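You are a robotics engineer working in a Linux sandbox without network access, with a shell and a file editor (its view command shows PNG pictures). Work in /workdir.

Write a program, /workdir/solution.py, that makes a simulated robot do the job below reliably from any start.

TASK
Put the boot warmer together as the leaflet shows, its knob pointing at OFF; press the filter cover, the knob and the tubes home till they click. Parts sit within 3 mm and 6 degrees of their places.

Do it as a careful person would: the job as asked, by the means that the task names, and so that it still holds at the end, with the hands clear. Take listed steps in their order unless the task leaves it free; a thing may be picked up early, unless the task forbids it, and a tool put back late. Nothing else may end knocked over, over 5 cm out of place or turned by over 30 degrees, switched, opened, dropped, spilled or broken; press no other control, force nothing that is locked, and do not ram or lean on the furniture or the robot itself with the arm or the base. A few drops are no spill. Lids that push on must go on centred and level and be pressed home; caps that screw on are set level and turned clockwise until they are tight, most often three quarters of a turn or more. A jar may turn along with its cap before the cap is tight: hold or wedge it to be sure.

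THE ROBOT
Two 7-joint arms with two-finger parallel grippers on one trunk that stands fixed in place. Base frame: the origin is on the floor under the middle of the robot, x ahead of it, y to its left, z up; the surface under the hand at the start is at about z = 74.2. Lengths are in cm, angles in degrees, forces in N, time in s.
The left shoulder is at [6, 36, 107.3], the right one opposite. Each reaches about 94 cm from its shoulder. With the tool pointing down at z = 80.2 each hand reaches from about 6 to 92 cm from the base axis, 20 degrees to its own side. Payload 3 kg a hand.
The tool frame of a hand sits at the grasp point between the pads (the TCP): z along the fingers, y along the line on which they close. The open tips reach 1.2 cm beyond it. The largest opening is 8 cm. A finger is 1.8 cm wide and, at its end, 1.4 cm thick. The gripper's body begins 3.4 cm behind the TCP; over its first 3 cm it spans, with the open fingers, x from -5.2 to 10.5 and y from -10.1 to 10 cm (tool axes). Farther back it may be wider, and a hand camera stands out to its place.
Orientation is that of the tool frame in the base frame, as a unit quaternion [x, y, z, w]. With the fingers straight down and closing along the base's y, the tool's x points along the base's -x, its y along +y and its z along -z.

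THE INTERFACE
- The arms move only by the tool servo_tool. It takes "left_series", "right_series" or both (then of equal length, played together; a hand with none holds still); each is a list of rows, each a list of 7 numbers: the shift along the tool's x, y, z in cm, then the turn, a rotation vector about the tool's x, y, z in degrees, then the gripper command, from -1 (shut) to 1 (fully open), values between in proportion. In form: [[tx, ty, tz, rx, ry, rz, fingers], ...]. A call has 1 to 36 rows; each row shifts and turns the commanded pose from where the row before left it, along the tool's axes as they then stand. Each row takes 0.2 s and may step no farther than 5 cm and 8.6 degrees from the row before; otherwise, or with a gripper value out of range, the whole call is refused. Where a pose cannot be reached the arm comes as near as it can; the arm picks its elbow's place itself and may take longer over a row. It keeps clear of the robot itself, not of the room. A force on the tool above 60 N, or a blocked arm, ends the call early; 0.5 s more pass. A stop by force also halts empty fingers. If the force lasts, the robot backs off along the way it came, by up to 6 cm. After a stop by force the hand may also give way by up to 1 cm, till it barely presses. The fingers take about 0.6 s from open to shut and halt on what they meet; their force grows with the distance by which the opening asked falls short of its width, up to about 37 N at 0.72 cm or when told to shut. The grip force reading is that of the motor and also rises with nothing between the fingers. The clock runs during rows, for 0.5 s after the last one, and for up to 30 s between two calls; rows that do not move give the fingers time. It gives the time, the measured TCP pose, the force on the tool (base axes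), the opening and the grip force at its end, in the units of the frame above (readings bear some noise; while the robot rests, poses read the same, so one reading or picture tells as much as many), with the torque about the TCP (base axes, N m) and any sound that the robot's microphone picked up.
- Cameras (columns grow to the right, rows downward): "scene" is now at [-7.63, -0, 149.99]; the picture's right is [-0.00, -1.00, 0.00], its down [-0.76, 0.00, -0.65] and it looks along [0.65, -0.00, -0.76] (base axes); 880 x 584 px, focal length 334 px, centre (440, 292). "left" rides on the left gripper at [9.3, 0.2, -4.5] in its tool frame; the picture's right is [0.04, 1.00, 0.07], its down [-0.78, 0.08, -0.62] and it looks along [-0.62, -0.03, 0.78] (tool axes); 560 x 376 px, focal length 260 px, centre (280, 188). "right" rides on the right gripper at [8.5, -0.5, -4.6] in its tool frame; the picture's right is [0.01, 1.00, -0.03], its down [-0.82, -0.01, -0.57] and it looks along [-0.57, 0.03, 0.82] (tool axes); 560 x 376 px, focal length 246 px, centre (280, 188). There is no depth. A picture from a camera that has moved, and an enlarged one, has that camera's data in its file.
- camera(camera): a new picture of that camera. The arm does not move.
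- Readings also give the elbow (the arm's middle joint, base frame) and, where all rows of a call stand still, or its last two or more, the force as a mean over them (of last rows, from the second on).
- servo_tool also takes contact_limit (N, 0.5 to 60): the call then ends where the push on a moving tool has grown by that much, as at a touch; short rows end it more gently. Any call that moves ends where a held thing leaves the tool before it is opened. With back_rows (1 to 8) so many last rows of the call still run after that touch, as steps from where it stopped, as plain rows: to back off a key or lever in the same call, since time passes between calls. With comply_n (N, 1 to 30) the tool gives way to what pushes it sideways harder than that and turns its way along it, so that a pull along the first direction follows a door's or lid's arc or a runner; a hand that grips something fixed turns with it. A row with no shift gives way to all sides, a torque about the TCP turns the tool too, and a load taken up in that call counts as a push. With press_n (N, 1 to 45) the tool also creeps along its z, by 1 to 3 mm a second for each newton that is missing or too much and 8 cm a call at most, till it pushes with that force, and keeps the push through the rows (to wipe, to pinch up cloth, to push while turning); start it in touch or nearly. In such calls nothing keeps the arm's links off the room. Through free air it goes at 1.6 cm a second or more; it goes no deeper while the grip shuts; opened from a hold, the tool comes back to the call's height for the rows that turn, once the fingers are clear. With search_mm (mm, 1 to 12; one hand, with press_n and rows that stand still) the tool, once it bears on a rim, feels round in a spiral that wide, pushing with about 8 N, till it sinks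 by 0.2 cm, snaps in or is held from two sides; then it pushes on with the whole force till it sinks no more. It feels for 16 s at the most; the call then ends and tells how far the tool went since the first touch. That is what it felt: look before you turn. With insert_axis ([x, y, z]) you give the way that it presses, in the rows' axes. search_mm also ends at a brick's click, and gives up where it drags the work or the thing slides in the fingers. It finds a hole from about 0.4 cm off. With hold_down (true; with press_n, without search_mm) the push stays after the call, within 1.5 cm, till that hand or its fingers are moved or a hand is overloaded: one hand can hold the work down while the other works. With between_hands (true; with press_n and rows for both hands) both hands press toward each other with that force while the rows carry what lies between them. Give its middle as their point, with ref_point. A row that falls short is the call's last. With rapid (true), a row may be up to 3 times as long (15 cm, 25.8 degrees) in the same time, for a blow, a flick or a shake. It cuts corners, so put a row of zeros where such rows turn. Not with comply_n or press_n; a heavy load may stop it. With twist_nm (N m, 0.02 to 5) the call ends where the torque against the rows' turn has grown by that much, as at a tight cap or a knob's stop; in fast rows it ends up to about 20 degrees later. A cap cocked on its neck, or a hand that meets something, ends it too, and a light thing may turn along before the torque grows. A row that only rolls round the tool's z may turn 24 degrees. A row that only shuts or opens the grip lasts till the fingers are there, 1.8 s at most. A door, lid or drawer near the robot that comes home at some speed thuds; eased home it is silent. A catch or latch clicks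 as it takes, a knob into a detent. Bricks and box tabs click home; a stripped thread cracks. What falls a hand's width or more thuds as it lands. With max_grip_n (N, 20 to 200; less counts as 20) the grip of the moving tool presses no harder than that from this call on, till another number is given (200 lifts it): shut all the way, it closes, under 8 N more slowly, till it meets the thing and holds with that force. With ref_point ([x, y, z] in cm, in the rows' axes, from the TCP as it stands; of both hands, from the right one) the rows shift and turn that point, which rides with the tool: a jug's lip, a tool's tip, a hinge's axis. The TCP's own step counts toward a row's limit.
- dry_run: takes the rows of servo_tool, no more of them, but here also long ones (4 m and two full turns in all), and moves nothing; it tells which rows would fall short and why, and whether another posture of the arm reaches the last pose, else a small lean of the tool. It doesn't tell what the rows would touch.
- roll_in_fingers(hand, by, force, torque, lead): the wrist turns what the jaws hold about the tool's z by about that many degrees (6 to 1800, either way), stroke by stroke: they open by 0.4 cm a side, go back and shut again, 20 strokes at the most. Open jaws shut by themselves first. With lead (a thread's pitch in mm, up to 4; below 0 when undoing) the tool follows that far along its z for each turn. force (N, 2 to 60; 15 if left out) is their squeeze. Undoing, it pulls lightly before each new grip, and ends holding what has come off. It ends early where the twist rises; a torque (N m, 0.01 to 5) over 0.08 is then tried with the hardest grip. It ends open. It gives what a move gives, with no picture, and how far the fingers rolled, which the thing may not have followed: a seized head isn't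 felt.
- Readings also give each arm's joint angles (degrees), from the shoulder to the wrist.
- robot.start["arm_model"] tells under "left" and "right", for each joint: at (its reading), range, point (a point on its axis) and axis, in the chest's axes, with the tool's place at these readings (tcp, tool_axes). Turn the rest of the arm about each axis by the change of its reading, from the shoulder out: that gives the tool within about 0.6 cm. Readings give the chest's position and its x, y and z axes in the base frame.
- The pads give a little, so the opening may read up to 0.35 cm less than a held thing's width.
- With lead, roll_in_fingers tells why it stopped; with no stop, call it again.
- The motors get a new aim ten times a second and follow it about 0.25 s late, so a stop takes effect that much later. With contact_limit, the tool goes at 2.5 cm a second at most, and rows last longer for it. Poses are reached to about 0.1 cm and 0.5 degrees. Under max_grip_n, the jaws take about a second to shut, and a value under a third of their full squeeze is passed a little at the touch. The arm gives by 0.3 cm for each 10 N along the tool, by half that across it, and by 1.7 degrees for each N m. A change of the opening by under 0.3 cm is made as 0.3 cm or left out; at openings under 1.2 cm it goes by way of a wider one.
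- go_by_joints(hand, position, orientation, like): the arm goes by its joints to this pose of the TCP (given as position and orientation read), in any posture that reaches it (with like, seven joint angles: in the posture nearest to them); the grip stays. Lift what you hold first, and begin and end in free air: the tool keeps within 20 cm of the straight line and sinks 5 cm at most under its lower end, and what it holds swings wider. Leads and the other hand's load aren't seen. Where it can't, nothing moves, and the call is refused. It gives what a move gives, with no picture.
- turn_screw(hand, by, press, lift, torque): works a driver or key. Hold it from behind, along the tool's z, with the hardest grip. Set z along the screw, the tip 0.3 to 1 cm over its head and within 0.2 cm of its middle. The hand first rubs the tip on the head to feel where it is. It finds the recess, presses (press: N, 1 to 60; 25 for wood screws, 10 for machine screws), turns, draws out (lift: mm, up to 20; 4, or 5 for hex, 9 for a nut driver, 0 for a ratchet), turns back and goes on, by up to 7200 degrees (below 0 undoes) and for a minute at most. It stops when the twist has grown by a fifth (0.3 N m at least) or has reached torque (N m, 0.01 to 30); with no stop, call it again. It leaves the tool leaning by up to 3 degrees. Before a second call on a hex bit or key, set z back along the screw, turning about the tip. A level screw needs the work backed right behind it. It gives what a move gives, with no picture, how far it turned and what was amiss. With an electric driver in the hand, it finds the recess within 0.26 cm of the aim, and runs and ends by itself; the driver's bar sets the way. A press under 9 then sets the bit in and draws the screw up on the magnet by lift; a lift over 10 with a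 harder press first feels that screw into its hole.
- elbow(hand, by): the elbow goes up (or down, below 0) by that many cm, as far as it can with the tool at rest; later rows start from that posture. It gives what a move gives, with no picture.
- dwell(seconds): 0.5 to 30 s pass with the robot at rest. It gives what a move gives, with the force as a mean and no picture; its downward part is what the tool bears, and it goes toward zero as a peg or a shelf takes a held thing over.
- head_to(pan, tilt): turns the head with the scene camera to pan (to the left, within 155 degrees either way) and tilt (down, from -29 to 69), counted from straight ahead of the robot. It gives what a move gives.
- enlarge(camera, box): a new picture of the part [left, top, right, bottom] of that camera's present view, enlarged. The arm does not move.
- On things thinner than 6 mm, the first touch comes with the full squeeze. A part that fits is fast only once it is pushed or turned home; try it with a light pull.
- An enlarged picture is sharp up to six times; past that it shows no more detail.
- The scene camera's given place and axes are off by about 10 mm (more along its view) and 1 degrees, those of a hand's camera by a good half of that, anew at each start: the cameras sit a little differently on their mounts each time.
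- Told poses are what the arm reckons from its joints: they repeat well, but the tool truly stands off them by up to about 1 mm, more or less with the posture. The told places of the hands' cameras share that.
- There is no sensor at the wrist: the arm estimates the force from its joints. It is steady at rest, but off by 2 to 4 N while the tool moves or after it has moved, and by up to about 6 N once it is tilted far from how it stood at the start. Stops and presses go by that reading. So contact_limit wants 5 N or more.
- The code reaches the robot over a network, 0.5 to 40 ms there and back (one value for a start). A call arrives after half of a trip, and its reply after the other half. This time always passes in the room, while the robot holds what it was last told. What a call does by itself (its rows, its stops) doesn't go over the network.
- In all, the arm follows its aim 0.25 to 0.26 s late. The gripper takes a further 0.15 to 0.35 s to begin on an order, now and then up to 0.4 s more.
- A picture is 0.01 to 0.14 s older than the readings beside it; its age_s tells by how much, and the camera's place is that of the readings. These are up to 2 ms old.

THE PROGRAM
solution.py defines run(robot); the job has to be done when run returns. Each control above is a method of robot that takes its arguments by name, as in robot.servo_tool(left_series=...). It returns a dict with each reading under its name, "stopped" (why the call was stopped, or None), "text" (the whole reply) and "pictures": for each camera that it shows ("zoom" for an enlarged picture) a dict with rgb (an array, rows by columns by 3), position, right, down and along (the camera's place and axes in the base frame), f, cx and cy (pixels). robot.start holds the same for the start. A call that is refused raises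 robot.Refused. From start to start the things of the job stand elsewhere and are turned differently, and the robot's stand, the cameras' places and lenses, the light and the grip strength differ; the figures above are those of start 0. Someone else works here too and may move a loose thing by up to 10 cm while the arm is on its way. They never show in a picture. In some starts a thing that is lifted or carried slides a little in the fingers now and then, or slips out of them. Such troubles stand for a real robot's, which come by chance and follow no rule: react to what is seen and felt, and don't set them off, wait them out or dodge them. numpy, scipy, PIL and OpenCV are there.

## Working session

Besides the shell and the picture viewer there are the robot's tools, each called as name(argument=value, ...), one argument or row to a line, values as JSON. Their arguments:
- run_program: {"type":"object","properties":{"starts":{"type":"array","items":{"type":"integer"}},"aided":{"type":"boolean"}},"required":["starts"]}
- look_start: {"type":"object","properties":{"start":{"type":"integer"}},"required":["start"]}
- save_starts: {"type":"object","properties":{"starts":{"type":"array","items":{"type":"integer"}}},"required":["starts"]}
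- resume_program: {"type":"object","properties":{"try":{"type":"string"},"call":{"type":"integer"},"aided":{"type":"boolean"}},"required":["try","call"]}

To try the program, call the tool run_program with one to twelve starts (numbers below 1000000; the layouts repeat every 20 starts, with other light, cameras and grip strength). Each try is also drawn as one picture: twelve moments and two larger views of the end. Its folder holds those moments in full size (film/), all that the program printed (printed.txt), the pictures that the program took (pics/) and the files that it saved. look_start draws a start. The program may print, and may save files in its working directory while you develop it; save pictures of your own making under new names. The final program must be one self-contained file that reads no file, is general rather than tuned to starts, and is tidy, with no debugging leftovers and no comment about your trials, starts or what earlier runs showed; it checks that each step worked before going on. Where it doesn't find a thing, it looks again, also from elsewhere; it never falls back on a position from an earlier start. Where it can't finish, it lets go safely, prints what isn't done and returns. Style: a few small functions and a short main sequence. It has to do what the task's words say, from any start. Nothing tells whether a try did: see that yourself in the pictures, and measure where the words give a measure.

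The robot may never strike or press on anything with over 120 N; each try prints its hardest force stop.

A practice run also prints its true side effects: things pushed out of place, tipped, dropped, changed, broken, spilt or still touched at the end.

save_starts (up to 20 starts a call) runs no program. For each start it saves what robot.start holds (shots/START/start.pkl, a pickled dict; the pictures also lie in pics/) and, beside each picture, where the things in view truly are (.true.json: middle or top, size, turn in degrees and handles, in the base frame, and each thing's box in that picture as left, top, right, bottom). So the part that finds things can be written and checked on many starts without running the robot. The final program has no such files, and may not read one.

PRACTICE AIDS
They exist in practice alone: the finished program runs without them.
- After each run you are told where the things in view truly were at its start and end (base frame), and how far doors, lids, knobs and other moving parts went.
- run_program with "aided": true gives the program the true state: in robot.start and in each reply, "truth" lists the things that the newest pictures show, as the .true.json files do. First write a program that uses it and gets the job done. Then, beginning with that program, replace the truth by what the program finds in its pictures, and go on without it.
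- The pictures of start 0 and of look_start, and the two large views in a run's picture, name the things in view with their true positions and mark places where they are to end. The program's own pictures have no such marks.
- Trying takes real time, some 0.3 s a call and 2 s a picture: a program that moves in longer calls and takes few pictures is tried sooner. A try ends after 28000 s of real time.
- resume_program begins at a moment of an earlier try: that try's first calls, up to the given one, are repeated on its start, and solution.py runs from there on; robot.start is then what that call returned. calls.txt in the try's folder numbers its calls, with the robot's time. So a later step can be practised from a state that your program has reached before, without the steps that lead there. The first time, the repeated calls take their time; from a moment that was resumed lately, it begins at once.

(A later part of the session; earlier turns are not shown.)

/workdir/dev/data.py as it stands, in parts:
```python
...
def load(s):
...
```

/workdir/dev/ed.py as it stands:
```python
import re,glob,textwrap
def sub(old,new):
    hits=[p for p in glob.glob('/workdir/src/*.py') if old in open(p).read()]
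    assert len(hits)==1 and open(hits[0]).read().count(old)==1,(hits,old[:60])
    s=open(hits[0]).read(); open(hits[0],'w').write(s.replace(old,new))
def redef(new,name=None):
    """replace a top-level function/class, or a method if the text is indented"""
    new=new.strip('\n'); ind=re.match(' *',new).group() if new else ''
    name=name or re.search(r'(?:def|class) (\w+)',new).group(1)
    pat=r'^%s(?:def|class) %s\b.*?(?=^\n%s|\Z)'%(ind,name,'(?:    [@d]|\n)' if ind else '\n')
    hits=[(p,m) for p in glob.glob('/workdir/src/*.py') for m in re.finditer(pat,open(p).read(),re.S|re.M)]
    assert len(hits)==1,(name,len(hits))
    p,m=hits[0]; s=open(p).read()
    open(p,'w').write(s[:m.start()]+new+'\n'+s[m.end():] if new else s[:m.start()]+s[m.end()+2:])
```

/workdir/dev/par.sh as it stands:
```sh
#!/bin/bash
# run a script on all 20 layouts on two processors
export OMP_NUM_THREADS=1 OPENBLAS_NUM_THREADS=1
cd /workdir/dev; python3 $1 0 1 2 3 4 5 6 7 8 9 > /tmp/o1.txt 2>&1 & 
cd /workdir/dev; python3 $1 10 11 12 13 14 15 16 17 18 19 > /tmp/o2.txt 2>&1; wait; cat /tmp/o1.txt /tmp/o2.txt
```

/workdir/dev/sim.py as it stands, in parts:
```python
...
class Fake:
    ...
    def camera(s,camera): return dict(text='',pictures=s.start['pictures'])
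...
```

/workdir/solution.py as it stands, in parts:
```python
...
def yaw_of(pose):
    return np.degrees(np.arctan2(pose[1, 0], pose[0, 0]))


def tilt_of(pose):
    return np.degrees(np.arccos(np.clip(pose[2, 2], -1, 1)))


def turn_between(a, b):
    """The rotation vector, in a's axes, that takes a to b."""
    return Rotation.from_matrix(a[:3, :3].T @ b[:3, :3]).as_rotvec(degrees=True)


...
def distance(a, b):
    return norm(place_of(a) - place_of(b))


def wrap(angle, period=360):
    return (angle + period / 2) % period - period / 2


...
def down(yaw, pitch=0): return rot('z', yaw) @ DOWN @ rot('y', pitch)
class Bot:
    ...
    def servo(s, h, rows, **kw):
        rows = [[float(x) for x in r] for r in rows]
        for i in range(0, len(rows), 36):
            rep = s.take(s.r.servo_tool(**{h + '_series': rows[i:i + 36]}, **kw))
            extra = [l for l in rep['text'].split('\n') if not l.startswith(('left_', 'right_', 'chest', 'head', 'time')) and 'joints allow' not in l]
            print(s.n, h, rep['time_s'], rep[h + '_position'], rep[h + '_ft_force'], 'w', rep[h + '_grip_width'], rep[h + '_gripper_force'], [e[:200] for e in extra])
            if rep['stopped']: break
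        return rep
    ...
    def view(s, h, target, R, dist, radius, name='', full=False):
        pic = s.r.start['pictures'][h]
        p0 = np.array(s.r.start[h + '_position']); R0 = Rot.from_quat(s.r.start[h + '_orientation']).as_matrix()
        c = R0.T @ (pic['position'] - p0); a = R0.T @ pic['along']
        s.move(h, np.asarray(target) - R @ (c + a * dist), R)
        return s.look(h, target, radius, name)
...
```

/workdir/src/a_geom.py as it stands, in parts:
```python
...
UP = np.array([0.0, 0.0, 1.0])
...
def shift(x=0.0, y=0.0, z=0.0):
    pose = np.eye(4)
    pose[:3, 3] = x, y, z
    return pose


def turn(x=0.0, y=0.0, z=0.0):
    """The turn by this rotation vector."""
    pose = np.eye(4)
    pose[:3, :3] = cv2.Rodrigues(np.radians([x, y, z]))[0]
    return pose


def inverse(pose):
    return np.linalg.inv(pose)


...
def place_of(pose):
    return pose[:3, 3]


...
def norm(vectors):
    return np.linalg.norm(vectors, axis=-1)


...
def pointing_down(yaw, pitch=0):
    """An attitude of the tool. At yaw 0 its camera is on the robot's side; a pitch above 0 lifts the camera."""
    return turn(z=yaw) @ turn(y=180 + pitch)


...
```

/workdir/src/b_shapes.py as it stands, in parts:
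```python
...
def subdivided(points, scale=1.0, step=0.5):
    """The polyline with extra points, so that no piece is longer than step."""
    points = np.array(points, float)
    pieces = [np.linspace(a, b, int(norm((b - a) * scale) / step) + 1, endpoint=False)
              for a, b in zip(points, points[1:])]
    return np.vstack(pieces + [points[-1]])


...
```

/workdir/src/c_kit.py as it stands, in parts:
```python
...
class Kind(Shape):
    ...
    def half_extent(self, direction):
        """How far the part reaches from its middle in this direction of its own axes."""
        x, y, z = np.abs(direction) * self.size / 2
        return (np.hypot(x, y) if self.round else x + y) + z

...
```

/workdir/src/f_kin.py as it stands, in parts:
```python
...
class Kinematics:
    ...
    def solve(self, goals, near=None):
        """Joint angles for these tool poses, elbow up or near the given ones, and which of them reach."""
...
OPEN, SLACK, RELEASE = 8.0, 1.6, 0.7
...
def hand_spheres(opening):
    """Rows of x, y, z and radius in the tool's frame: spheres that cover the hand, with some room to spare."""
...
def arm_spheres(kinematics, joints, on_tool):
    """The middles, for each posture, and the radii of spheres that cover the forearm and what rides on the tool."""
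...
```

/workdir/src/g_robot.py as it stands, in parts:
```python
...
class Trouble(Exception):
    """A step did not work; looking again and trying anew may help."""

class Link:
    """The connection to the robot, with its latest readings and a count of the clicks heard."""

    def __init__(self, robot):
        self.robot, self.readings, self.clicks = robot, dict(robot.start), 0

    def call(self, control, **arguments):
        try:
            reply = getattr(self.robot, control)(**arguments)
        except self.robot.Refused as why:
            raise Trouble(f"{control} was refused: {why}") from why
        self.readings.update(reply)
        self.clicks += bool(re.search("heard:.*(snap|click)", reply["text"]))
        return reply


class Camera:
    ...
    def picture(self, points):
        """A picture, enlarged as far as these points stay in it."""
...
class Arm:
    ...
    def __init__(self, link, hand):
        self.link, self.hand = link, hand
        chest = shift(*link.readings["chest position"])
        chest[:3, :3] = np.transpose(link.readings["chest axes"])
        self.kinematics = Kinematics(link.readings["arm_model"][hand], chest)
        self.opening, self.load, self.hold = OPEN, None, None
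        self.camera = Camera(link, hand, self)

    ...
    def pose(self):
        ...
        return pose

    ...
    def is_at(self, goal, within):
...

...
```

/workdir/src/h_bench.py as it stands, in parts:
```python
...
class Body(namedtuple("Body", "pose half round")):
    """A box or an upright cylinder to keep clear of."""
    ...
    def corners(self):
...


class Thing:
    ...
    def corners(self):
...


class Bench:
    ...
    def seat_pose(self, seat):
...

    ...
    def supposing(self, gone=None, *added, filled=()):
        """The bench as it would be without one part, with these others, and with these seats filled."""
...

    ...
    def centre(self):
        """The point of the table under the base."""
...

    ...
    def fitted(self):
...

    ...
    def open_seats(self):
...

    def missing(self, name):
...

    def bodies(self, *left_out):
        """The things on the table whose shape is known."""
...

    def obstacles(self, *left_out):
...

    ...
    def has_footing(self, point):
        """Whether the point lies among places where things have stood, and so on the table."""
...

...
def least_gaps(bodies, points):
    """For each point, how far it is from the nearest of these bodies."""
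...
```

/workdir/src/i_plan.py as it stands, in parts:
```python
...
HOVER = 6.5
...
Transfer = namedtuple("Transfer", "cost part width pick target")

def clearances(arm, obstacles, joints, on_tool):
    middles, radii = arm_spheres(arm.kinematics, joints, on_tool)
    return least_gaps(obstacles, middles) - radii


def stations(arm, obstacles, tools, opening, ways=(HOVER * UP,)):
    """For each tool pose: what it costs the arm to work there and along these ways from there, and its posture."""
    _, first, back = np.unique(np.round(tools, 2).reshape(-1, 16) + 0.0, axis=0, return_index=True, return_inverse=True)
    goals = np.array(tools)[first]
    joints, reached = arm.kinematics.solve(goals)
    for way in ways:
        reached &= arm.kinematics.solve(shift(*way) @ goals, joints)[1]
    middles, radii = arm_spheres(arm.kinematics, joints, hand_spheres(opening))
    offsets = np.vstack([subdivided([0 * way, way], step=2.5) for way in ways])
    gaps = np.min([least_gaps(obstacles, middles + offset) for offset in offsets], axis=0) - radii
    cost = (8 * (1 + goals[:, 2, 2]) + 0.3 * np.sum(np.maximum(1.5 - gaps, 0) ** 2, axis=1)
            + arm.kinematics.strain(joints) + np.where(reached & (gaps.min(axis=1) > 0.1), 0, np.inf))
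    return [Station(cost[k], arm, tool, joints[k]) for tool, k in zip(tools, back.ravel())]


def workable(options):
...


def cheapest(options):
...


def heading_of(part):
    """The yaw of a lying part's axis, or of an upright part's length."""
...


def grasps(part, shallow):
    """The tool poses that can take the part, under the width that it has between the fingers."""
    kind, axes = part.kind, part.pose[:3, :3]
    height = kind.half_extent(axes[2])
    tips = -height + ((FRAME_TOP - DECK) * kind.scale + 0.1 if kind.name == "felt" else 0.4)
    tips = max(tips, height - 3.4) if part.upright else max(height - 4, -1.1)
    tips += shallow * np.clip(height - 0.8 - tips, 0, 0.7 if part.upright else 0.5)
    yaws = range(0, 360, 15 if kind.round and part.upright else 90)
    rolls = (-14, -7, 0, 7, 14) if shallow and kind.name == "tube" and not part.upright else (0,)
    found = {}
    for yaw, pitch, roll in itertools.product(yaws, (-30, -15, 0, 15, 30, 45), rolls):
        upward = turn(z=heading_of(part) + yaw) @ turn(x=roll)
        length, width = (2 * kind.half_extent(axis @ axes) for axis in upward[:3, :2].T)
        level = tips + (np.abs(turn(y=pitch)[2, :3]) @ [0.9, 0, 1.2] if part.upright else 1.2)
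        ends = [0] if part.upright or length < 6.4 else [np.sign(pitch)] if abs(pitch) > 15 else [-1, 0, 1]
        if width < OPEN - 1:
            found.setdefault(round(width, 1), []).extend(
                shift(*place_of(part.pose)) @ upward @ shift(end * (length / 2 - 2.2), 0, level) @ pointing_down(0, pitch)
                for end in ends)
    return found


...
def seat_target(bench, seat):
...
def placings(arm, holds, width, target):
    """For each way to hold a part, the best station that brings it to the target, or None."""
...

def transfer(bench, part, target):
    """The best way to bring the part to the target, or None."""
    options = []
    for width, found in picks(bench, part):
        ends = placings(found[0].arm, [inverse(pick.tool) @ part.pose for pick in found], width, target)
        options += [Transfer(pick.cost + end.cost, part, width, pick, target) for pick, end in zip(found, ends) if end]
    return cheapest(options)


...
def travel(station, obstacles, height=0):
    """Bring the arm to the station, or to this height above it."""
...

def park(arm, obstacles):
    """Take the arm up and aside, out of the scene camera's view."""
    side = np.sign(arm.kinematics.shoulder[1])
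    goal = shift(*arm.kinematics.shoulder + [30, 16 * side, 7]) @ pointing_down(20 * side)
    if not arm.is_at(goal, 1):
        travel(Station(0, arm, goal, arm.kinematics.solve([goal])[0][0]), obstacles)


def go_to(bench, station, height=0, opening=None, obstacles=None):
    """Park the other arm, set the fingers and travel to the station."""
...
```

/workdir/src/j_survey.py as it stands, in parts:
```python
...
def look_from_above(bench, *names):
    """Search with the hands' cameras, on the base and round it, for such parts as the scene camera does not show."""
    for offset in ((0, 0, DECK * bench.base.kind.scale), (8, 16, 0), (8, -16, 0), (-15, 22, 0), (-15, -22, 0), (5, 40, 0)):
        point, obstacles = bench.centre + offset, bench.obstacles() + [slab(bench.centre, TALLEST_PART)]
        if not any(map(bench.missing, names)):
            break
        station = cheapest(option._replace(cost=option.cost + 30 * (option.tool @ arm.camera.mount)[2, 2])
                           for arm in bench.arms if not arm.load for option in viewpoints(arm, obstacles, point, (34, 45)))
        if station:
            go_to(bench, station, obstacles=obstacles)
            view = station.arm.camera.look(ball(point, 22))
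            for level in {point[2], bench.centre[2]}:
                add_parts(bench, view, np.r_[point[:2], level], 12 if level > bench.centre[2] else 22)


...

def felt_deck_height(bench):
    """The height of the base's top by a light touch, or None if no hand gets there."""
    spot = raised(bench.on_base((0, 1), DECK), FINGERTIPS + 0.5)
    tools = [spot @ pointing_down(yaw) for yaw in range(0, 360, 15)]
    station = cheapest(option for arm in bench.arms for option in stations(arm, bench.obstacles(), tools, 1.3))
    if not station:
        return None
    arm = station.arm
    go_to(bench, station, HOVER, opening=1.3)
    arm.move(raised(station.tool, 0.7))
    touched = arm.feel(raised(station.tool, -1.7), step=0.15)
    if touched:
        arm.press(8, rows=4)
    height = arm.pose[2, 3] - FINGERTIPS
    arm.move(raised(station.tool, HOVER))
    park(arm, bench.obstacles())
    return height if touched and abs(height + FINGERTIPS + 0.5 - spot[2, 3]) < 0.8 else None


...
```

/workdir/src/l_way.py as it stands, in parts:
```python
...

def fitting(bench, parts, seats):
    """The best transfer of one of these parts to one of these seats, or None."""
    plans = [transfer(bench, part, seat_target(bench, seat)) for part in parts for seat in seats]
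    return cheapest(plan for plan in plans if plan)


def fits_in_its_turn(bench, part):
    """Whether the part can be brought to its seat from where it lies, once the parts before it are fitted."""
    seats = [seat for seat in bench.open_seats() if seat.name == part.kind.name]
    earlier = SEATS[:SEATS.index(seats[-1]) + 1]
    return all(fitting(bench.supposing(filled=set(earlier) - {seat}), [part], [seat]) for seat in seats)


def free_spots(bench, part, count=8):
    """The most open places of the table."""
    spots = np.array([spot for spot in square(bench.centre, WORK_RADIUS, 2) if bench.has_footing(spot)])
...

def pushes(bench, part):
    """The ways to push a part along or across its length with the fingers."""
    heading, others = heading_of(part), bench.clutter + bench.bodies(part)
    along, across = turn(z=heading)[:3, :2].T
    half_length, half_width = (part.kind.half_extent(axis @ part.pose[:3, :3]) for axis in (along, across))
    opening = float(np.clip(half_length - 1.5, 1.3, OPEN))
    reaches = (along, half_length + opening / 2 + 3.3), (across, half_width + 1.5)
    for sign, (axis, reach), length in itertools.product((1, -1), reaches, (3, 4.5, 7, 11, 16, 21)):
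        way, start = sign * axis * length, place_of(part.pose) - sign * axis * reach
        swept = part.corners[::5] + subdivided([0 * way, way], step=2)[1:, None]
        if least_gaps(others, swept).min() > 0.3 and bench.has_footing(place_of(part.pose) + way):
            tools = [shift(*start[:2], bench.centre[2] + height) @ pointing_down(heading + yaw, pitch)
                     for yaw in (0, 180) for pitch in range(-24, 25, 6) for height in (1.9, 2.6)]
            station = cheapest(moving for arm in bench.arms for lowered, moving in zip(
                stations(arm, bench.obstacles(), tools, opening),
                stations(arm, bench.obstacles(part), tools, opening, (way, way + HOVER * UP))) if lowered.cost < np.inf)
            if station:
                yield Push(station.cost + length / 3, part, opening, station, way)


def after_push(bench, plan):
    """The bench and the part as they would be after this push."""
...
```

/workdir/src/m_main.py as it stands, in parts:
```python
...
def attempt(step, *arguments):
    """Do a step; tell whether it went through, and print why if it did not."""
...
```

```bash
cd /workdir/dev && python3 - <<'E'
from ed import *
redef('''
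def picks(bench, part, tiers=(False, True)):
    """The part's widths, each with stations from which one arm can take it across that width."""
    for cramped, arm in itertools.product(tiers, bench.arms):
        for width, tools in grasps(part, cramped).items():
            if found := workable(stations(arm, bench.obstacles(part), tools, min(width + SLACK, OPEN))):
                yield width, found
''')
redef('''
def transfer(bench, part, targets):
    """The best way to bring the part to one of the targets, or None."""
    options = []
    for cramped in (False, True):
        for (width, found), target in itertools.product(picks(bench, part, [cramped]), targets):
            ends = placings(found[0].arm, [inverse(pick.tool) @ part.pose for pick in found], width, target)
            options += [Transfer(pick.cost + end.cost + 5 * cramped, part, width, pick, target)
                        for pick, end in zip(found, ends) if end]
        if options and cheapest(options).cost < 9:
            break
    return cheapest(options)
''')
s=open('/workdir/src/i_plan.py').read().replace('shallow','cramped').replace('''    """The tool poses that can take the part, under the width that it has between the fingers."""''','''    """The tool poses that can take the part, under the width that it has between the fingers.
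    Those for a cramped place grip higher up and lean in more ways."""''').replace("(-30, -15, 0, 15, 30, 45), rolls","np.arange(-30, 46, 7.5 if cramped else 15), rolls"); open('/workdir/src/i_plan.py','w').write(s)
redef('''
def fitting(bench, parts, seats):
    """The best transfer of one of these parts to one of these seats, or None."""
    targets = [seat_target(bench, seat) for seat in seats]
    return cheapest(plan for part in parts if (plan := transfer(bench, part, targets)))
''')
redef('''
def fits_in_its_turn(bench, part):
    """Whether the part can be brought to its seat from where it lies, once the parts before it are fitted."""
    seats = [seat for seat in bench.open_seats() if seat.name == part.kind.name]
    earlier = set(SEATS[:SEATS.index(seats[-1]) + 1])
    if len(seats) > 1 and part.upright:
        return any(picks(bench.supposing(filled=earlier), part))
    return all(fitting(bench.supposing(filled=earlier - {seat}), [part], [seat]) for seat in seats)
''')
sub("transfer(bench, part, target)\n        if plan and","transfer(bench, part, [target])\n        if plan and")
redef('''
def pushes(bench, part):
    """The ways to push a part along or across its length with the fingertips."""
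    heading, others = heading_of(part), bench.clutter + bench.bodies(part)
    along, across, _ = axes = turn(z=heading)[:3, :3].T
    half_length, half_width, half_height = (part.kind.half_extent(axis @ part.pose[:3, :3]) for axis in axes)
    opening = float(np.clip(half_length - 1.5, 1.3, OPEN))
    reaches = (along, half_length + opening / 2 + 2.8, [0]), (across, half_width + 1.4, [-opening / 2, 0, opening / 2])
    for sign, (axis, reach, offsets) in itertools.product((1, -1), reaches):
        tools = [shift(*place_of(part.pose) - sign * axis * reach + offset * along + level * UP) @ pointing_down(heading + yaw, pitch)
                 for offset in offsets for level in (0.8, half_height + 0.2) for yaw in (90, 270) for pitch in range(-24, 25, 6)]
        starts = [workable(stations(arm, bench.obstacles(), tools, opening)) for arm in bench.arms]
        for way in sign * axis * np.array([[3], [4.5], [7], [11], [16], [21]]):
            swept = part.corners[::5] + subdivided([0 * way, way], step=2)[1:, None]
            if least_gaps(others, swept).min() < 0.3 or not bench.has_footing(place_of(part.pose) + way):
                break
            starts = [workable(stations(found[0].arm, bench.obstacles(part), [start.tool for start in found], opening,
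                                        (way, way + HOVER * UP))) for found in starts if found]
            if start := cheapest(itertools.chain(*starts)):
                yield Push(start.cost + norm(way) / 3, part, opening, start, way)
''')
E
cd .. && time dev/par.sh t6.py
```

```text
0 feL3/15 coL3/15 knL3/15 noL1/15(moved [58.5 32. ]->[78.1 -3.7] t0) tuR6/45 tuL13/26 cuR2/15 cuR2/15 noR0/0 noR1/15 [14s max 5]
1 feR1/15 coR4/30 knL3/15 tuR6/45 tuL6/30 cuL2/15 cuR2/15 noL0/0 noL0/0 [8s max 3]
2 feR1/0 coR5/0 knR3/15 cuR4/0(moved [ 74.6 -24. ]->[52.   5.2] t0) tuR6/30 tuL9/15 cuR2/15 cuR2/15 noR0/0 noR0/0 [11s max 3]
3 feR1/0 coR3/15 knR3/15 cuR3/15(moved [ 80.8 -25.4]->[ 46.4 -16.6] t0) noR1/15(moved [ 81.  -12.4]->[48.4 -0.6] t0) tuR6/45 tuL8/15 cuR2/15 cuR2/15 noR0/0 noR0/0 [15s max 4]
4 feL2/0(moved [79.  10.9]->[78.6 21.4] t0) feL3/15 coR3/15 knR4/30 tuL0/0 tuL6/45 cuR2/15 cuR2/15 noR0/0 noL0/0 [7s max 2]
5 feR1/15 coR2/15 knL3/15 tuR6/45 tuL11/0 cuR2/15 cuR2/15 noL0/0 noL1/15 [15s max 9]
6 feR1/15 coR3/15 knR6/0 tuR10/20(moved [81.6 -8.5]->[53.6  8.2] t90) tuR7/30 tuR7/15 cuR2/15 cuL2/15 noR0/0 noR1/15 [10s max 3]
7 feR1/15 coL3/15 knR3/15 tuL6/45 tuR6/45 cuR2/15 cuR2/15 noR0/0 noR1/15 [10s max 5]
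8 feL1/15 coL3/15 knR3/15 PUSHl[-3.  -0.1]c5 PUSHl[ 0.1 -4.5]c2 tuL7/15 tuR13/33 cuR2/15 cuL2/15 noL0/0 noR0/0 [32s max 19]
9 feR1/15 coR3/15 knR3/15 tuR6/45 tuR6/45 cuL2/0 cuL2/15 noL0/0 noL0/0 [9s max 4]
10 feR1/15 coL4/30 knR3/15 tuR0/0 tuR5/45 cuR2/15 cuL2/15 noL0/0 noR0/0 [8s max 3]
11 feR2/15 coL3/15 knR3/15 tuR6/45 tuL9/15 cuR2/15 cuL2/0 noR0/0 noL0/0 [9s max 4]
12 feL2/15 coR4/15 knL3/15 tuL12/17 tuR13/47 cuL2/15 cuR2/15 noL0/0 noL0/0 [15s max 9]
13 feL3/15 coL3/15 knL3/15 noL0/0(moved [74.8  6.5]->[46.7 -0.7] t0) tuR7/30 tuL8/15 cuR2/15 cuR2/15 noL0/0 noL0/0 [16s max 5]
14 feL1/15 coR6/30 knL3/15 PUSHr[-2.9  0.6]c2 tuR8/16(moved [ 74.8 -15.5]->[58.3 26.4] t90) tuR1/15 tuL7/30 cuL2/15 cuL2/15 noR0/0 noR0/0 [15s max 4]
15 feL1/15 PUSHl[ 2.5 -1.6]c1 PUSHr[-2.4 -3.8]c3 coL8/0 knL3/15 tuL0/0 tuL6/30 cuR2/15 cuL2/15 noL0/0 noL0/0 [13s max 4]
16 feR1/15 coL3/15 knR3/15 tuR6/45 tuR6/45 cuL2/15 cuR2/15 noL0/0 noR0/0 [9s max 4]
17 feL1/15 coL6/15 knR3/15 PUSHl[ 0.1 -7. ]c2 tuL8/15 tuR11/38 cuR2/15 cuR2/15 noL0/0 noR0/0 [19s max 9]
18 noR0/0(moved [ 60.  -26.3]->[43.2 12.2] t0) feR1/0 noL1/0(moved [72.2 11.6]->[ 57.2 -21.8] t0) coL8/22 knL3/15 tuR5/45 tuR6/45 cuR2/0 cuL2/15 noR0/0 noR0/0 [10s max 3]
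19 feL1/15 coL3/15 knL4/15 cuR8/7(moved [ 74.3 -16.8]->[42.1 -9. ] t0) tuR6/45 tuR7/30 cuR2/15 cuL2/15 noR0/0 noR0/0 [13s max 4]
real	2m14.788s
user	4m19.447s
sys	0m0.839s
```

```bash
cd /workdir/dev && python3 - <<'E'
from ed import *
redef('''
    def press(self, force, rows=12, **options):
        """Push straight down."""
        self.servo(np.zeros((rows, 6)), press_n=force, insert_axis=(-self.pose[2, :3]).tolist(), **options)
''')
E
sed -i 's/felt_deck_height/touched_deck_height/g' ../src/*.py
cat > debug.py <<'E'


# ================= practice logging (not part of the final program)
import pickle as _pk, time as _time, traceback as _tb
np.set_printoptions(precision=2, suppress=True, linewidth=200)
_N = {'boot warmer base': 'base', 'felt filter': 'felt', 'filter cover': 'cover', 'timer knob': 'knob', 'air tube': 'tube', 'drip cup': 'cup', 'nozzle': 'nozzle'}
_S = dict(n=0, truth=[], pic=None, log=[], bench=None, depth=0, calls=[])
def _p(*a): print(f"[{_S['n']}]" + ' ' * _S['depth'], *a, flush=True)
_call = Link.call
def _logged(self, control, **kw):
    _S['n'] += 1
    r = _call(self, control, **kw)
    if r.get('pictures'):
        _S['pic'] = list(r['pictures'].values())[0]; _S['truth'] = r.get('truth', [])
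    hand = kw.get('hand') or ('left' if 'left_series' in kw else 'right')
    opts = {k: v for k, v in kw.items() if k in ('contact_limit', 'press_n', 'search_mm')}
    heard = re.findall('heard:.*', r['text'])
    odd = [l[:110] for l in r['text'].split('\n') if not re.match(r'(time_s|left_|right_|chest|head pan|heard)', l) and control in ('servo_tool', 'go_by_joints') and l.strip()]
    line = f"{control} {hand[0]} {opts} {r.get('stopped')} {heard} pos {r.get(hand + '_position')} F {r.get(hand + '_ft_force')} w {r.get(hand + '_grip_width')}"
    _S['calls'].append(f"[{_S['n']}] t={r.get('time_s')} " + (line + ' | '.join(odd) if 'camera' not in kw else control + ' ' + kw['camera']))
    if (r.get('stopped') and 'contact_limit' not in opts) or heard or control == 'go_by_joints' or 'search_mm' in opts: _p('!', line)
    return r
Link.call = _logged
def _true(name, pose):
    c = [t for t in _S['truth'] if _N.get(t['name']) == name and 'centre' in t]
    return min(c, key=lambda t: norm(np.array(t['centre']) - place_of(pose))) if c else None
def _err(name, pose):
    t = _true(name, pose)
    if not t: return ''
    per = {'felt': 180, 'cover': 180, 'knob': 360, 'base': 360}.get(name)
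    return f"err {place_of(pose) - t['centre']} tilt {tilt_of(pose):.1f}/{t['tilt']}" + (f" yaw {wrap(yaw_of(pose) - t['yaw'], per):.1f}" if per else '')
def _snap(tag, camera, things, **more):
    b = _S['bench']
    pic = dict(_S['pic']); pic['rgb'] = cv2.imencode('.png', pic['rgb'])[1]
    _S['log'].append(dict(n=_S['n'], tag=tag, pic=pic, cam=camera.name, cor=camera.correction, tone=camera.table_tone, truth=_S['truth'], things=things, scale=b.base.kind.scale,
                          base=b.base.pose, parts=[(p.kind.name, p.pose, p.seat and SEATS.index(p.seat)) for p in b.parts], leaflets=[tuple(x) for x in b.leaflets], clutter=[tuple(x) for x in b.clutter],
                          tool=camera.arm and camera.arm.pose, width=camera.arm and camera.arm.width, **more))
def _wrap(name, before=None, after=None):
    f = globals()[name]
    def g(*a, **k):
        memo = before(*a, **k) if before else None
        _S['scores'] = []; r = None
        try:
            r = f(*a, **k); return r
        finally:
            if after:
                try: after(r, memo, *a, **k)
                except Exception: _tb.print_exc()
    globals()[name] = g
_settled = settled
def settled(*a, **k):
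    r = _settled(*a, **k); _S.setdefault('scores', []).append(r[0]); return r
_sc = lambda: f"s{max(_S['scores'], default=0):.2f}"
def _a(r, m, b, views, h=None): _S['bench'] = b; _p('calibrate', h, f'scale {b.base.kind.scale:.3f}', place_of(b.base.pose), _err('base', b.base.pose), [(round(sum(t['size'][:2]) / 32, 3), t['foot_top_z']) for t in _S['truth'] if _N.get(t['name']) == 'base'], f'table {b.centre[2]:.2f}')
_wrap('calibrate', after=_a)
def _a(r, m, b):
    bad = [f"{p.kind.name} {_err(p.kind.name, p.pose)}" for p in b.parts + [b.base] if (t := _true(p.kind.name, p.pose)) and norm(place_of(p.pose) - t['centre']) > (.28 if p.seat or p is b.base else .7)]
    miss = [n for n in b.kinds if b.missing(n)]
    if bad or miss or not b.fitted: _p('look_round missing', miss, 'bad', bad, 'clutter', len(b.clutter))
    _snap('round', b.scene, [(p.kind.name, p.pose) for p in b.parts + [b.base]])
_wrap('look_round', after=_a)
def _a(r, m, b, view, c, rad):
    if rad < WORK_RADIUS:
        _p('above', [n for n in b.kinds if b.missing(n)]); _snap('above', min(b.arms, key=lambda a: distance(a.pose, view.pose)).camera, [(p.kind.name, p.pose) for p in b.parts], centre=c, radius=rad)
_wrap('add_parts', after=_a)
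_wrap('pick', lambda b, plan: _p('PICK', plan.part.kind.name, plan.pick.arm.hand, f'cost {plan.cost:.1f} lean {180 - tilt_of(plan.pick.tool):.0f}', place_of(plan.part.pose), 'to seat' if plan.target.seat else 'AWAY'))
_wrap('push', lambda b, plan: _p('PUSH', plan.part.kind.name, plan.way))
def _a(r, m, b, arm, part): _p(' close', _sc(), 'moved', place_of(part.pose) - place_of(m), _err(part.kind.name, part.pose)); _snap('close', arm.camera, [(part.kind.name, part.pose)], before=m)
_wrap('look_closely', lambda b, arm, part: part.pose, _a)
def _a(r, m, arm, view):
    _p(' hold', _sc(), f'w {arm.width}', 'slid', place_of(arm.hold) - place_of(m), m[:3, :3] @ turn_between(m, arm.hold), _err(arm.load.kind.name, arm.pose @ arm.hold)); _snap('hold', arm.camera, [(arm.load.kind.name, arm.pose @ arm.hold)], before=m)
_wrap('measure_hold', lambda arm, view: arm.hold, _a)
def _a(r, m, b, seat, view):
    _p(' seat', _sc(), r is not None and (place_of(r) - place_of(b.seat_pose(seat)), turn_between(b.seat_pose(seat), r)))
_wrap('seat_in_view', after=_a)
_wrap('lower_into', after=lambda r, m, b, arm, seat, tool: _p(' lowered', place_of(arm.pose) - place_of(tool)))
def _a(r, m, b, arm, part, seat, clicked):
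    _p(' inspect', _sc(), 'clicked' * clicked, bool(part.seat), _err(part.kind.name, part.pose)); _snap('inspect', arm.camera, [(part.kind.name, part.pose)], seat=SEATS.index(seat))
_wrap('inspect', after=_a)
_run = run
def run(robot):
    t0 = _time.time()
    try: _run(robot)
    except Exception: print(_tb.format_exc())
    finally:
        _pk.dump(_S['log'], open('log.pkl', 'wb')); open('mycalls.txt', 'w').write('\n'.join(_S['calls'])); print(f'real {_time.time() - t0:.0f} s, cpu {_time.process_time():.0f}')
E
cat > /workdir/build.sh <<'E'
#!/bin/bash
cd /workdir; cat src/*.py $@ > solution.py; python3 -m pyflakes solution.py 2>/dev/null | head; python3 -c "import ast;ast.parse(open('solution.py').read())"; wc -l solution.py
E
chmod +x /workdir/build.sh; /workdir/build.sh dev/debug.py
```

```text
1759 solution.py
```

run_program(
  starts=[1],
  aided=true,
)

```text
start 1: the program ran to its end; ended at 174 s after 53 calls; force stops 0; side effects: none; picture: runs/010_start1/film.png
truly, at the start (base frame, cm): boot warmer base middle [56.8, -14.5, 77.2], turned -7.0 degrees; felt filter middle [46.9, -28.8, 74.5], turned 38.0 degrees; drip cup middle [38.2, -9.3, 74.4], turned 163.0 degrees; nozzle middle [67.1, 4.5, 77.1], turned 177.0 degrees; drip cup middle [51.5, 18.0, 74.4], turned -166.0 degrees; nozzle middle [30.8, -32.6, 77.1], turned -36.0 degrees; filter cover middle [57.9, -28.3, 74.7], turned -148.0 degrees; timer knob middle [32.0, -11.8, 74.5], turned 118.0 degrees; air tube middle [47.5, 6.4, 75.4], turned -24.0 degrees; air tube middle [39.8, -38.0, 75.4], turned 84.0 degrees; worn sole brush middle [54.7, 27.4, 75.7], turned -106.0 degrees; leaflet middle [80.9, -16.3, 87.6], turned -94.0 degrees; light switch rocker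 middle [97.3, 4.5, 123.9], turned to 7.0 degrees (shut -7.0, open 7.0)
truly, at the end (base frame, cm): boot warmer base middle [56.8, -14.5, 77.2], turned -7.0 degrees; felt filter middle [46.9, -28.8, 74.5], turned 38.0 degrees; drip cup middle [38.2, -9.3, 74.4], turned 163.0 degrees; nozzle middle [67.1, 4.5, 77.1], turned 177.0 degrees; drip cup middle [51.5, 18.0, 74.4], turned -166.0 degrees; nozzle middle [30.8, -32.6, 77.1], turned -36.0 degrees; filter cover middle [57.9, -28.3, 74.7], turned -148.0 degrees; air tube middle [47.5, 6.4, 75.4], turned -24.0 degrees; air tube middle [39.8, -38.0, 75.4], turned 84.0 degrees
truly, parts that move: light switch rocker turns from -7 (shut) to 7 (open) degrees: 7 at the start, 7 to 7 on the way, 7 at the end
Setback: the left arm did not get to its goal.
[22] ! go_by_joints l {} None [] pos [36.05, 52.01, 114.23] F [-0.2, -0.1, -0.5] w 8.01
Setback: the left arm did not get to its goal.
[38] ! go_by_joints l {} None [] pos [36.01, 51.98, 114.27] F [-0.6, -0.7, 2.7] w 8.01
Setback: the left arm did not get to its goal.
Not done: the base could not be located, so nothing was fitted.
real 97 s, cpu 29
```

```bash
cd /workdir && head -24 runs/010_start1/mycalls.txt | cut -c1-330
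```

```text
[1] t=None camera left
[2] t=None camera right
[3] t=None camera scene
[4] t=5.9 servo_tool l {} None [] pos [35.96, 51.99, 114.23] F [1.1, -0.6, 0.6] w 8.01left joints allow a turn about the tool's z of: [260.0, -190.0]
[5] t=9.8 servo_tool r {} None [] pos [35.97, -52.0, 114.33] F [-1.5, -0.1, -0.9] w 8.01right joints allow a turn about the tool's z of: [190.0, -260.0]
[6] t=None enlarge scene
[7] t=26.9 servo_tool l {} None [] pos [60.63, 1.57, 113.16] F [1.1, 2.6, -0.1] w 8.01left joints allow a turn about the tool's z of: [90.0, -240.0]
[8] t=31.0 servo_tool l {} None [] pos [43.1, -29.85, 101.6] F [0.1, 0.8, -0.6] w 8.01left joints allow a turn about the tool's z of: [40.0, -310.0]
[9] t=None enlarge left
[10] t=38.3 servo_tool l {} None [] pos [49.9, 8.18, 116.07] F [0.2, 2.3, -0.2] w 8.01left joints allow a turn about the tool's z of: [90.0, -310.0]
[11] t=None enlarge left
[12] t=44.5 servo_tool l {} None [] pos [60.79, -10.6, 96.44] F [0.5, 1.0, 0.7] w 8.01left joints allow a turn about the tool's z of: [140.0, -210.0]
[13] t=None enlarge left
[14] t=49.2 servo_tool l {} None [] pos [60.02, 15.9, 111.64] F [0.5, 0.3, 0.6] w 8.01left joints allow a turn about the tool's z of: [190.0, -130.0]
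[15] t=None enlarge left
[16] t=54.8 servo_tool l {} None [] pos [21.81, -18.34, 103.63] F [-1.5, 1.1, 1.6] w 8.01left hand out of reach, approached as far as the arm can: row 25 (row 25: the arm would meet the other arm; sh | left joints allow a turn about the tool's z of: [0.0, -40.0]
[17] t=55.5 servo_tool l {} None [] pos [21.74, -18.33, 103.61] F [-1.0, 1.0, 0.1] w 8.01left hand out of reach, approached as far as the arm can: row 1 (row 1: the arm would meet the other arm; shor | left joints allow a turn about the tool's z of: [0.0, -40.0]
[18] t=56.2 servo_tool l {} None [] pos [21.74, -18.33, 103.62] F [-0.9, 1.1, 0.2] w 8.01left hand out of reach, approached as far as the arm can: row 1 (row 1: the arm would meet the other arm; shor | left joints allow a turn about the tool's z of: [0.0, -40.0]
[19] t=57.0 servo_tool l {} None [] pos [21.74, -18.33, 103.61] F [-1.0, 1.1, 0.2] w 8.01left hand out of reach, approached as far as the arm can: row 1 (row 1: the arm would meet the other arm; shor | left joints allow a turn about the tool's z of: [0.0, -40.0]
[20] t=64.7 servo_tool l {} None [] pos [37.22, 51.0, 113.96] F [0.3, 0.9, -0.1] w 8.01left joints allow a turn about the tool's z of: [260.0, -180.0]
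[21] t=65.6 servo_tool l {} None [] pos [35.96, 52.04, 114.16] F [-0.5, -0.4, 0.6] w 8.01left joints allow a turn about the tool's z of: [260.0, -190.0]
[22] t=67.6 go_by_joints l {} None [] pos [36.05, 52.01, 114.23] F [-0.2, -0.1, -0.5] w 8.01
[23] t=None enlarge scene
[24] t=84.2 servo_tool l {} None [] pos [61.25, 4.61, 113.08] F [0.8, 1.2, 0.8] w 8.01left joints allow a turn about the tool's z of: [90.0, -240.0]
```

```bash
cd /workdir/dev && python3 - <<'E'
from ed import *
sub('''        self.opening, self.load, self.hold = OPEN, None, None
''','''        side = np.sign(self.kinematics.shoulder[1])
        self.parking = shift(*self.kinematics.shoulder + [30, 16 * side, 7]) @ pointing_down(20 * side)
        self.opening, self.load, self.hold = OPEN, None, None
''')
redef('''
def park(arm, obstacles):
    """Take the arm up and aside, out of the scene camera's view."""
    if not arm.is_at(arm.parking, 1):
        travel(Station(0, arm, arm.parking, arm.kinematics.solve([arm.parking])[0][0]), obstacles)
''')
redef('''
def robot_bodies(arm):
    """What the arm has to keep clear of on the robot: its own foot and the other arm, parked."""
    shoulder, mirror = arm.kinematics.shoulder, [1, -1, 1]
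    return [Body(shift(*shoulder - 25 * UP), np.array([13, 13, 25]), True),
            Body(shift(*shoulder * mirror), np.array([15, 15, 45]), True),
            Body(shift(*place_of(arm.parking) * mirror + 15 * UP), np.array([14, 14, 19]), True)]


def clearances(arm, obstacles, joints, on_tool, offsets=(0,)):
    """For each posture and each sphere on the arm: its least gap to anything while it is shifted by these offsets."""
    middles, radii = arm_spheres(arm.kinematics, joints, on_tool)
    return np.min([least_gaps(obstacles + robot_bodies(arm), middles + offset) for offset in offsets], axis=0) - radii
''','clearances')
sub('''    middles, radii = arm_spheres(arm.kinematics, joints, hand_spheres(opening))
    offsets = np.vstack([subdivided([0 * way, way], step=2.5) for way in ways])
    gaps = np.min([least_gaps(obstacles, middles + offset) for offset in offsets], axis=0) - radii
''','''    offsets = np.vstack([subdivided([0 * way, way], step=2.5) for way in ways])
    gaps = clearances(arm, obstacles, joints, hand_spheres(opening), offsets)
''')
redef('','attempt')
sub('''class Link:''','''def attempt(step, *arguments, **options):
    """Do a step; tell whether it went through, and print why if it did not."""
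    try:
        step(*arguments, **options)
    except Trouble as trouble:
        print(f"Setback: {trouble}.")
        return False
    return True


class Link:''')
sub('''        go_to(bench, station, obstacles=obstacles)
        pictures.append(arm.camera.picture(outline))
''','''        if attempt(go_to, bench, station, obstacles=obstacles):
            pictures.append(arm.camera.picture(outline))
    if len(pictures) < 3:
        raise Trouble(f"the {arm.hand} camera got too few views of the base")
''')
s=open('debug.py').read().replace("|heard)'","|heard|\\w+ joints allow)'"); open('debug.py','w').write(s)
E
../build.sh dev/debug.py
```

```text
1769 solution.py
```

run_program(
  starts=[1],
  aided=true,
)

```text
start 1: the program ran to its end; ended at 1255 s after 474 calls; force stops 1, the hardest at 60 N; side effects: warmer nozzle on the floor; picture: runs/011_start1/film.png
truly, at the start (base frame, cm): boot warmer base middle [56.8, -14.5, 77.2], turned -7.0 degrees; felt filter middle [46.9, -28.8, 74.5], turned 38.0 degrees; drip cup middle [38.2, -9.3, 74.4], turned 163.0 degrees; nozzle middle [67.1, 4.5, 77.1], turned 177.0 degrees; drip cup middle [51.5, 18.0, 74.4], turned -166.0 degrees; nozzle middle [30.8, -32.6, 77.1], turned -36.0 degrees; filter cover middle [57.9, -28.3, 74.7], turned -148.0 degrees; timer knob middle [32.0, -11.8, 74.5], turned 118.0 degrees; air tube middle [47.5, 6.4, 75.4], turned -24.0 degrees; air tube middle [39.8, -38.0, 75.4], turned 84.0 degrees; worn sole brush middle [54.7, 27.4, 75.7], turned -106.0 degrees; leaflet middle [80.9, -16.3, 87.6], turned -94.0 degrees; light switch rocker middle [97.3, 4.5, 123.9], turned to 7.0 degrees (shut -7.0, open 7.0)
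truly, at the end (base frame, cm): boot warmer base middle [57.3, -13.7, 77.2], turned -7.0 degrees; felt filter middle [52.5, -16.8, 79.5], turned -7.0 degrees; drip cup middle [51.8, -9.5, 81.6], turned 67.0 degrees; nozzle middle [70.5, -47.7, 1.6], turned 72.0 degrees; drip cup middle [63.7, -10.9, 81.6], turned -161.0 degrees; nozzle middle [51.8, -9.5, 95.2], turned -11.0 degrees; filter cover middle [52.5, -16.8, 79.8], turned -7.0 degrees; timer knob middle [61.6, -18.2, 79.5], turned -7.0 degrees; air tube middle [51.8, -9.5, 86.0], turned 89.0 degrees; air tube middle [63.7, -11.0, 86.0], turned -82.0 degrees; thumb nut middle [45.7, 48.2, 77.0], turned -112.0 degrees; boot scraper middle [54.6, 44.7, 78.3], turned -112.0 degrees; new sole brush middle [54.6, 44.7, 76.4], turned -112.0 degrees
truly, parts that move: light switch rocker turns from -7 (shut) to 7 (open) degrees: 7 at the start, 7 to 7 on the way, 7 at the end

[420] above ['nozzle']
[422] above ['nozzle']
[426] look_round missing ['nozzle'] bad ['felt err [ 0.09 -0.71  0.06] tilt 0.0/180 yaw -0.1', 'cover err [ 0.09 -0.71 -0.  ] tilt 0.0/0 yaw -0.1', 'knob err [ 0.12 -0.61  0.05] tilt 0.0/0 yaw -0.1', 'tube err [ 0.08 -0.67 -0.04] tilt 0.0/180', 'tube err [ 0.07 -0.69 -0.04] tilt 0.0/0', 'cup err [ 0.07 -0.69  0.04] tilt 0.0/0', 'cup err [ 0.08 -0.77  0.04] tilt 0.0/0', 'nozzle err [ 0.07 -0.69  0.01] tilt 0.0/0', 'base err [ 0.09 -0.7   0.05] tilt 0.0/0 yaw -0.1'] clutter 8
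[428] above ['nozzle']
[428] above ['nozzle']
[430] above ['nozzle']
[432] above ['nozzle']
[434] above ['nozzle']
[436] above ['nozzle']
[438] above ['nozzle']
[442] look_round missing ['nozzle'] bad ['felt err [ 0.1  -0.72  0.06] tilt 0.0/180 yaw -0.0', 'cover err [ 0.1  -0.72 -0.  ] tilt 0.0/0 yaw -0.0', 'knob err [ 0.12 -0.61  0.05] tilt 0.0/0 yaw -0.0', 'tube err [ 0.08 -0.67 -0.04] tilt 0.0/180', 'tube err [ 0.06 -0.7  -0.04] tilt 0.0/0', 'cup err [ 0.06 -0.7   0.04] tilt 0.0/0', 'cup err [ 0.08 -0.77  0.04] tilt 0.0/0', 'nozzle err [ 0.06 -0.7   0.01] tilt 0.0/0', 'base err [ 0.09 -0.71  0.05] tilt 0.0/0 yaw -0.0'] clutter 7
[444] above ['nozzle']
[444] above ['nozzle']
[446] above ['nozzle']
[448] above ['nozzle']
[450] above ['nozzle']
[452] above ['nozzle']
[454] above ['nozzle']
[459] look_round missing ['nozzle'] bad ['felt err [ 0.1  -0.72  0.06] tilt 0.0/180 yaw -0.0', 'cover err [ 0.1  -0.72 -0.  ] tilt 0.0/0 yaw -0.0', 'knob err [ 0.12 -0.61  0.05] tilt 0.0/0 yaw -0.0', 'tube err [ 0.08 -0.67 -0.04] tilt 0.0/180', 'tube err [ 0.06 -0.7  -0.04] tilt 0.0/0', 'cup err [ 0.06 -0.7   0.04] tilt 0.0/0', 'cup err [ 0.08 -0.77  0.04] tilt 0.0/0', 'nozzle err [ 0.06 -0.7   0.01] tilt 0.0/0', 'base err [ 0.09 -0.71  0.05] tilt 0.0/0 yaw -0.0'] clutter 9
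[461] above ['nozzle']
[461] above ['nozzle']
[463] above ['nozzle']
[465] above ['nozzle']
[467] above ['nozzle']
[469] above ['nozzle']
[471] above ['nozzle']
[474] look_round missing ['nozzle'] bad ['felt err [ 0.1  -0.72  0.06] tilt 0.0/180 yaw -0.0', 'cover err [ 0.1  -0.72 -0.  ] tilt 0.0/0 yaw -0.0', 'knob err [ 0.12 -0.61  0.05] tilt 0.0/0 yaw -0.0', 'tube err [ 0.08 -0.67 -0.04] tilt 0.0/180', 'tube err [ 0.06 -0.7  -0.04] tilt 0.0/0', 'cup err [ 0.06 -0.7   0.04] tilt 0.0/0', 'cup err [ 0.08 -0.77  0.04] tilt 0.0/0', 'nozzle err [ 0.06 -0.7   0.01] tilt 0.0/0', 'base err [ 0.09 -0.71  0.05] tilt 0.0/0 yaw -0.0'] clutter 8
Not done: a nozzle is not fitted.
real 823 s, cpu 155
```

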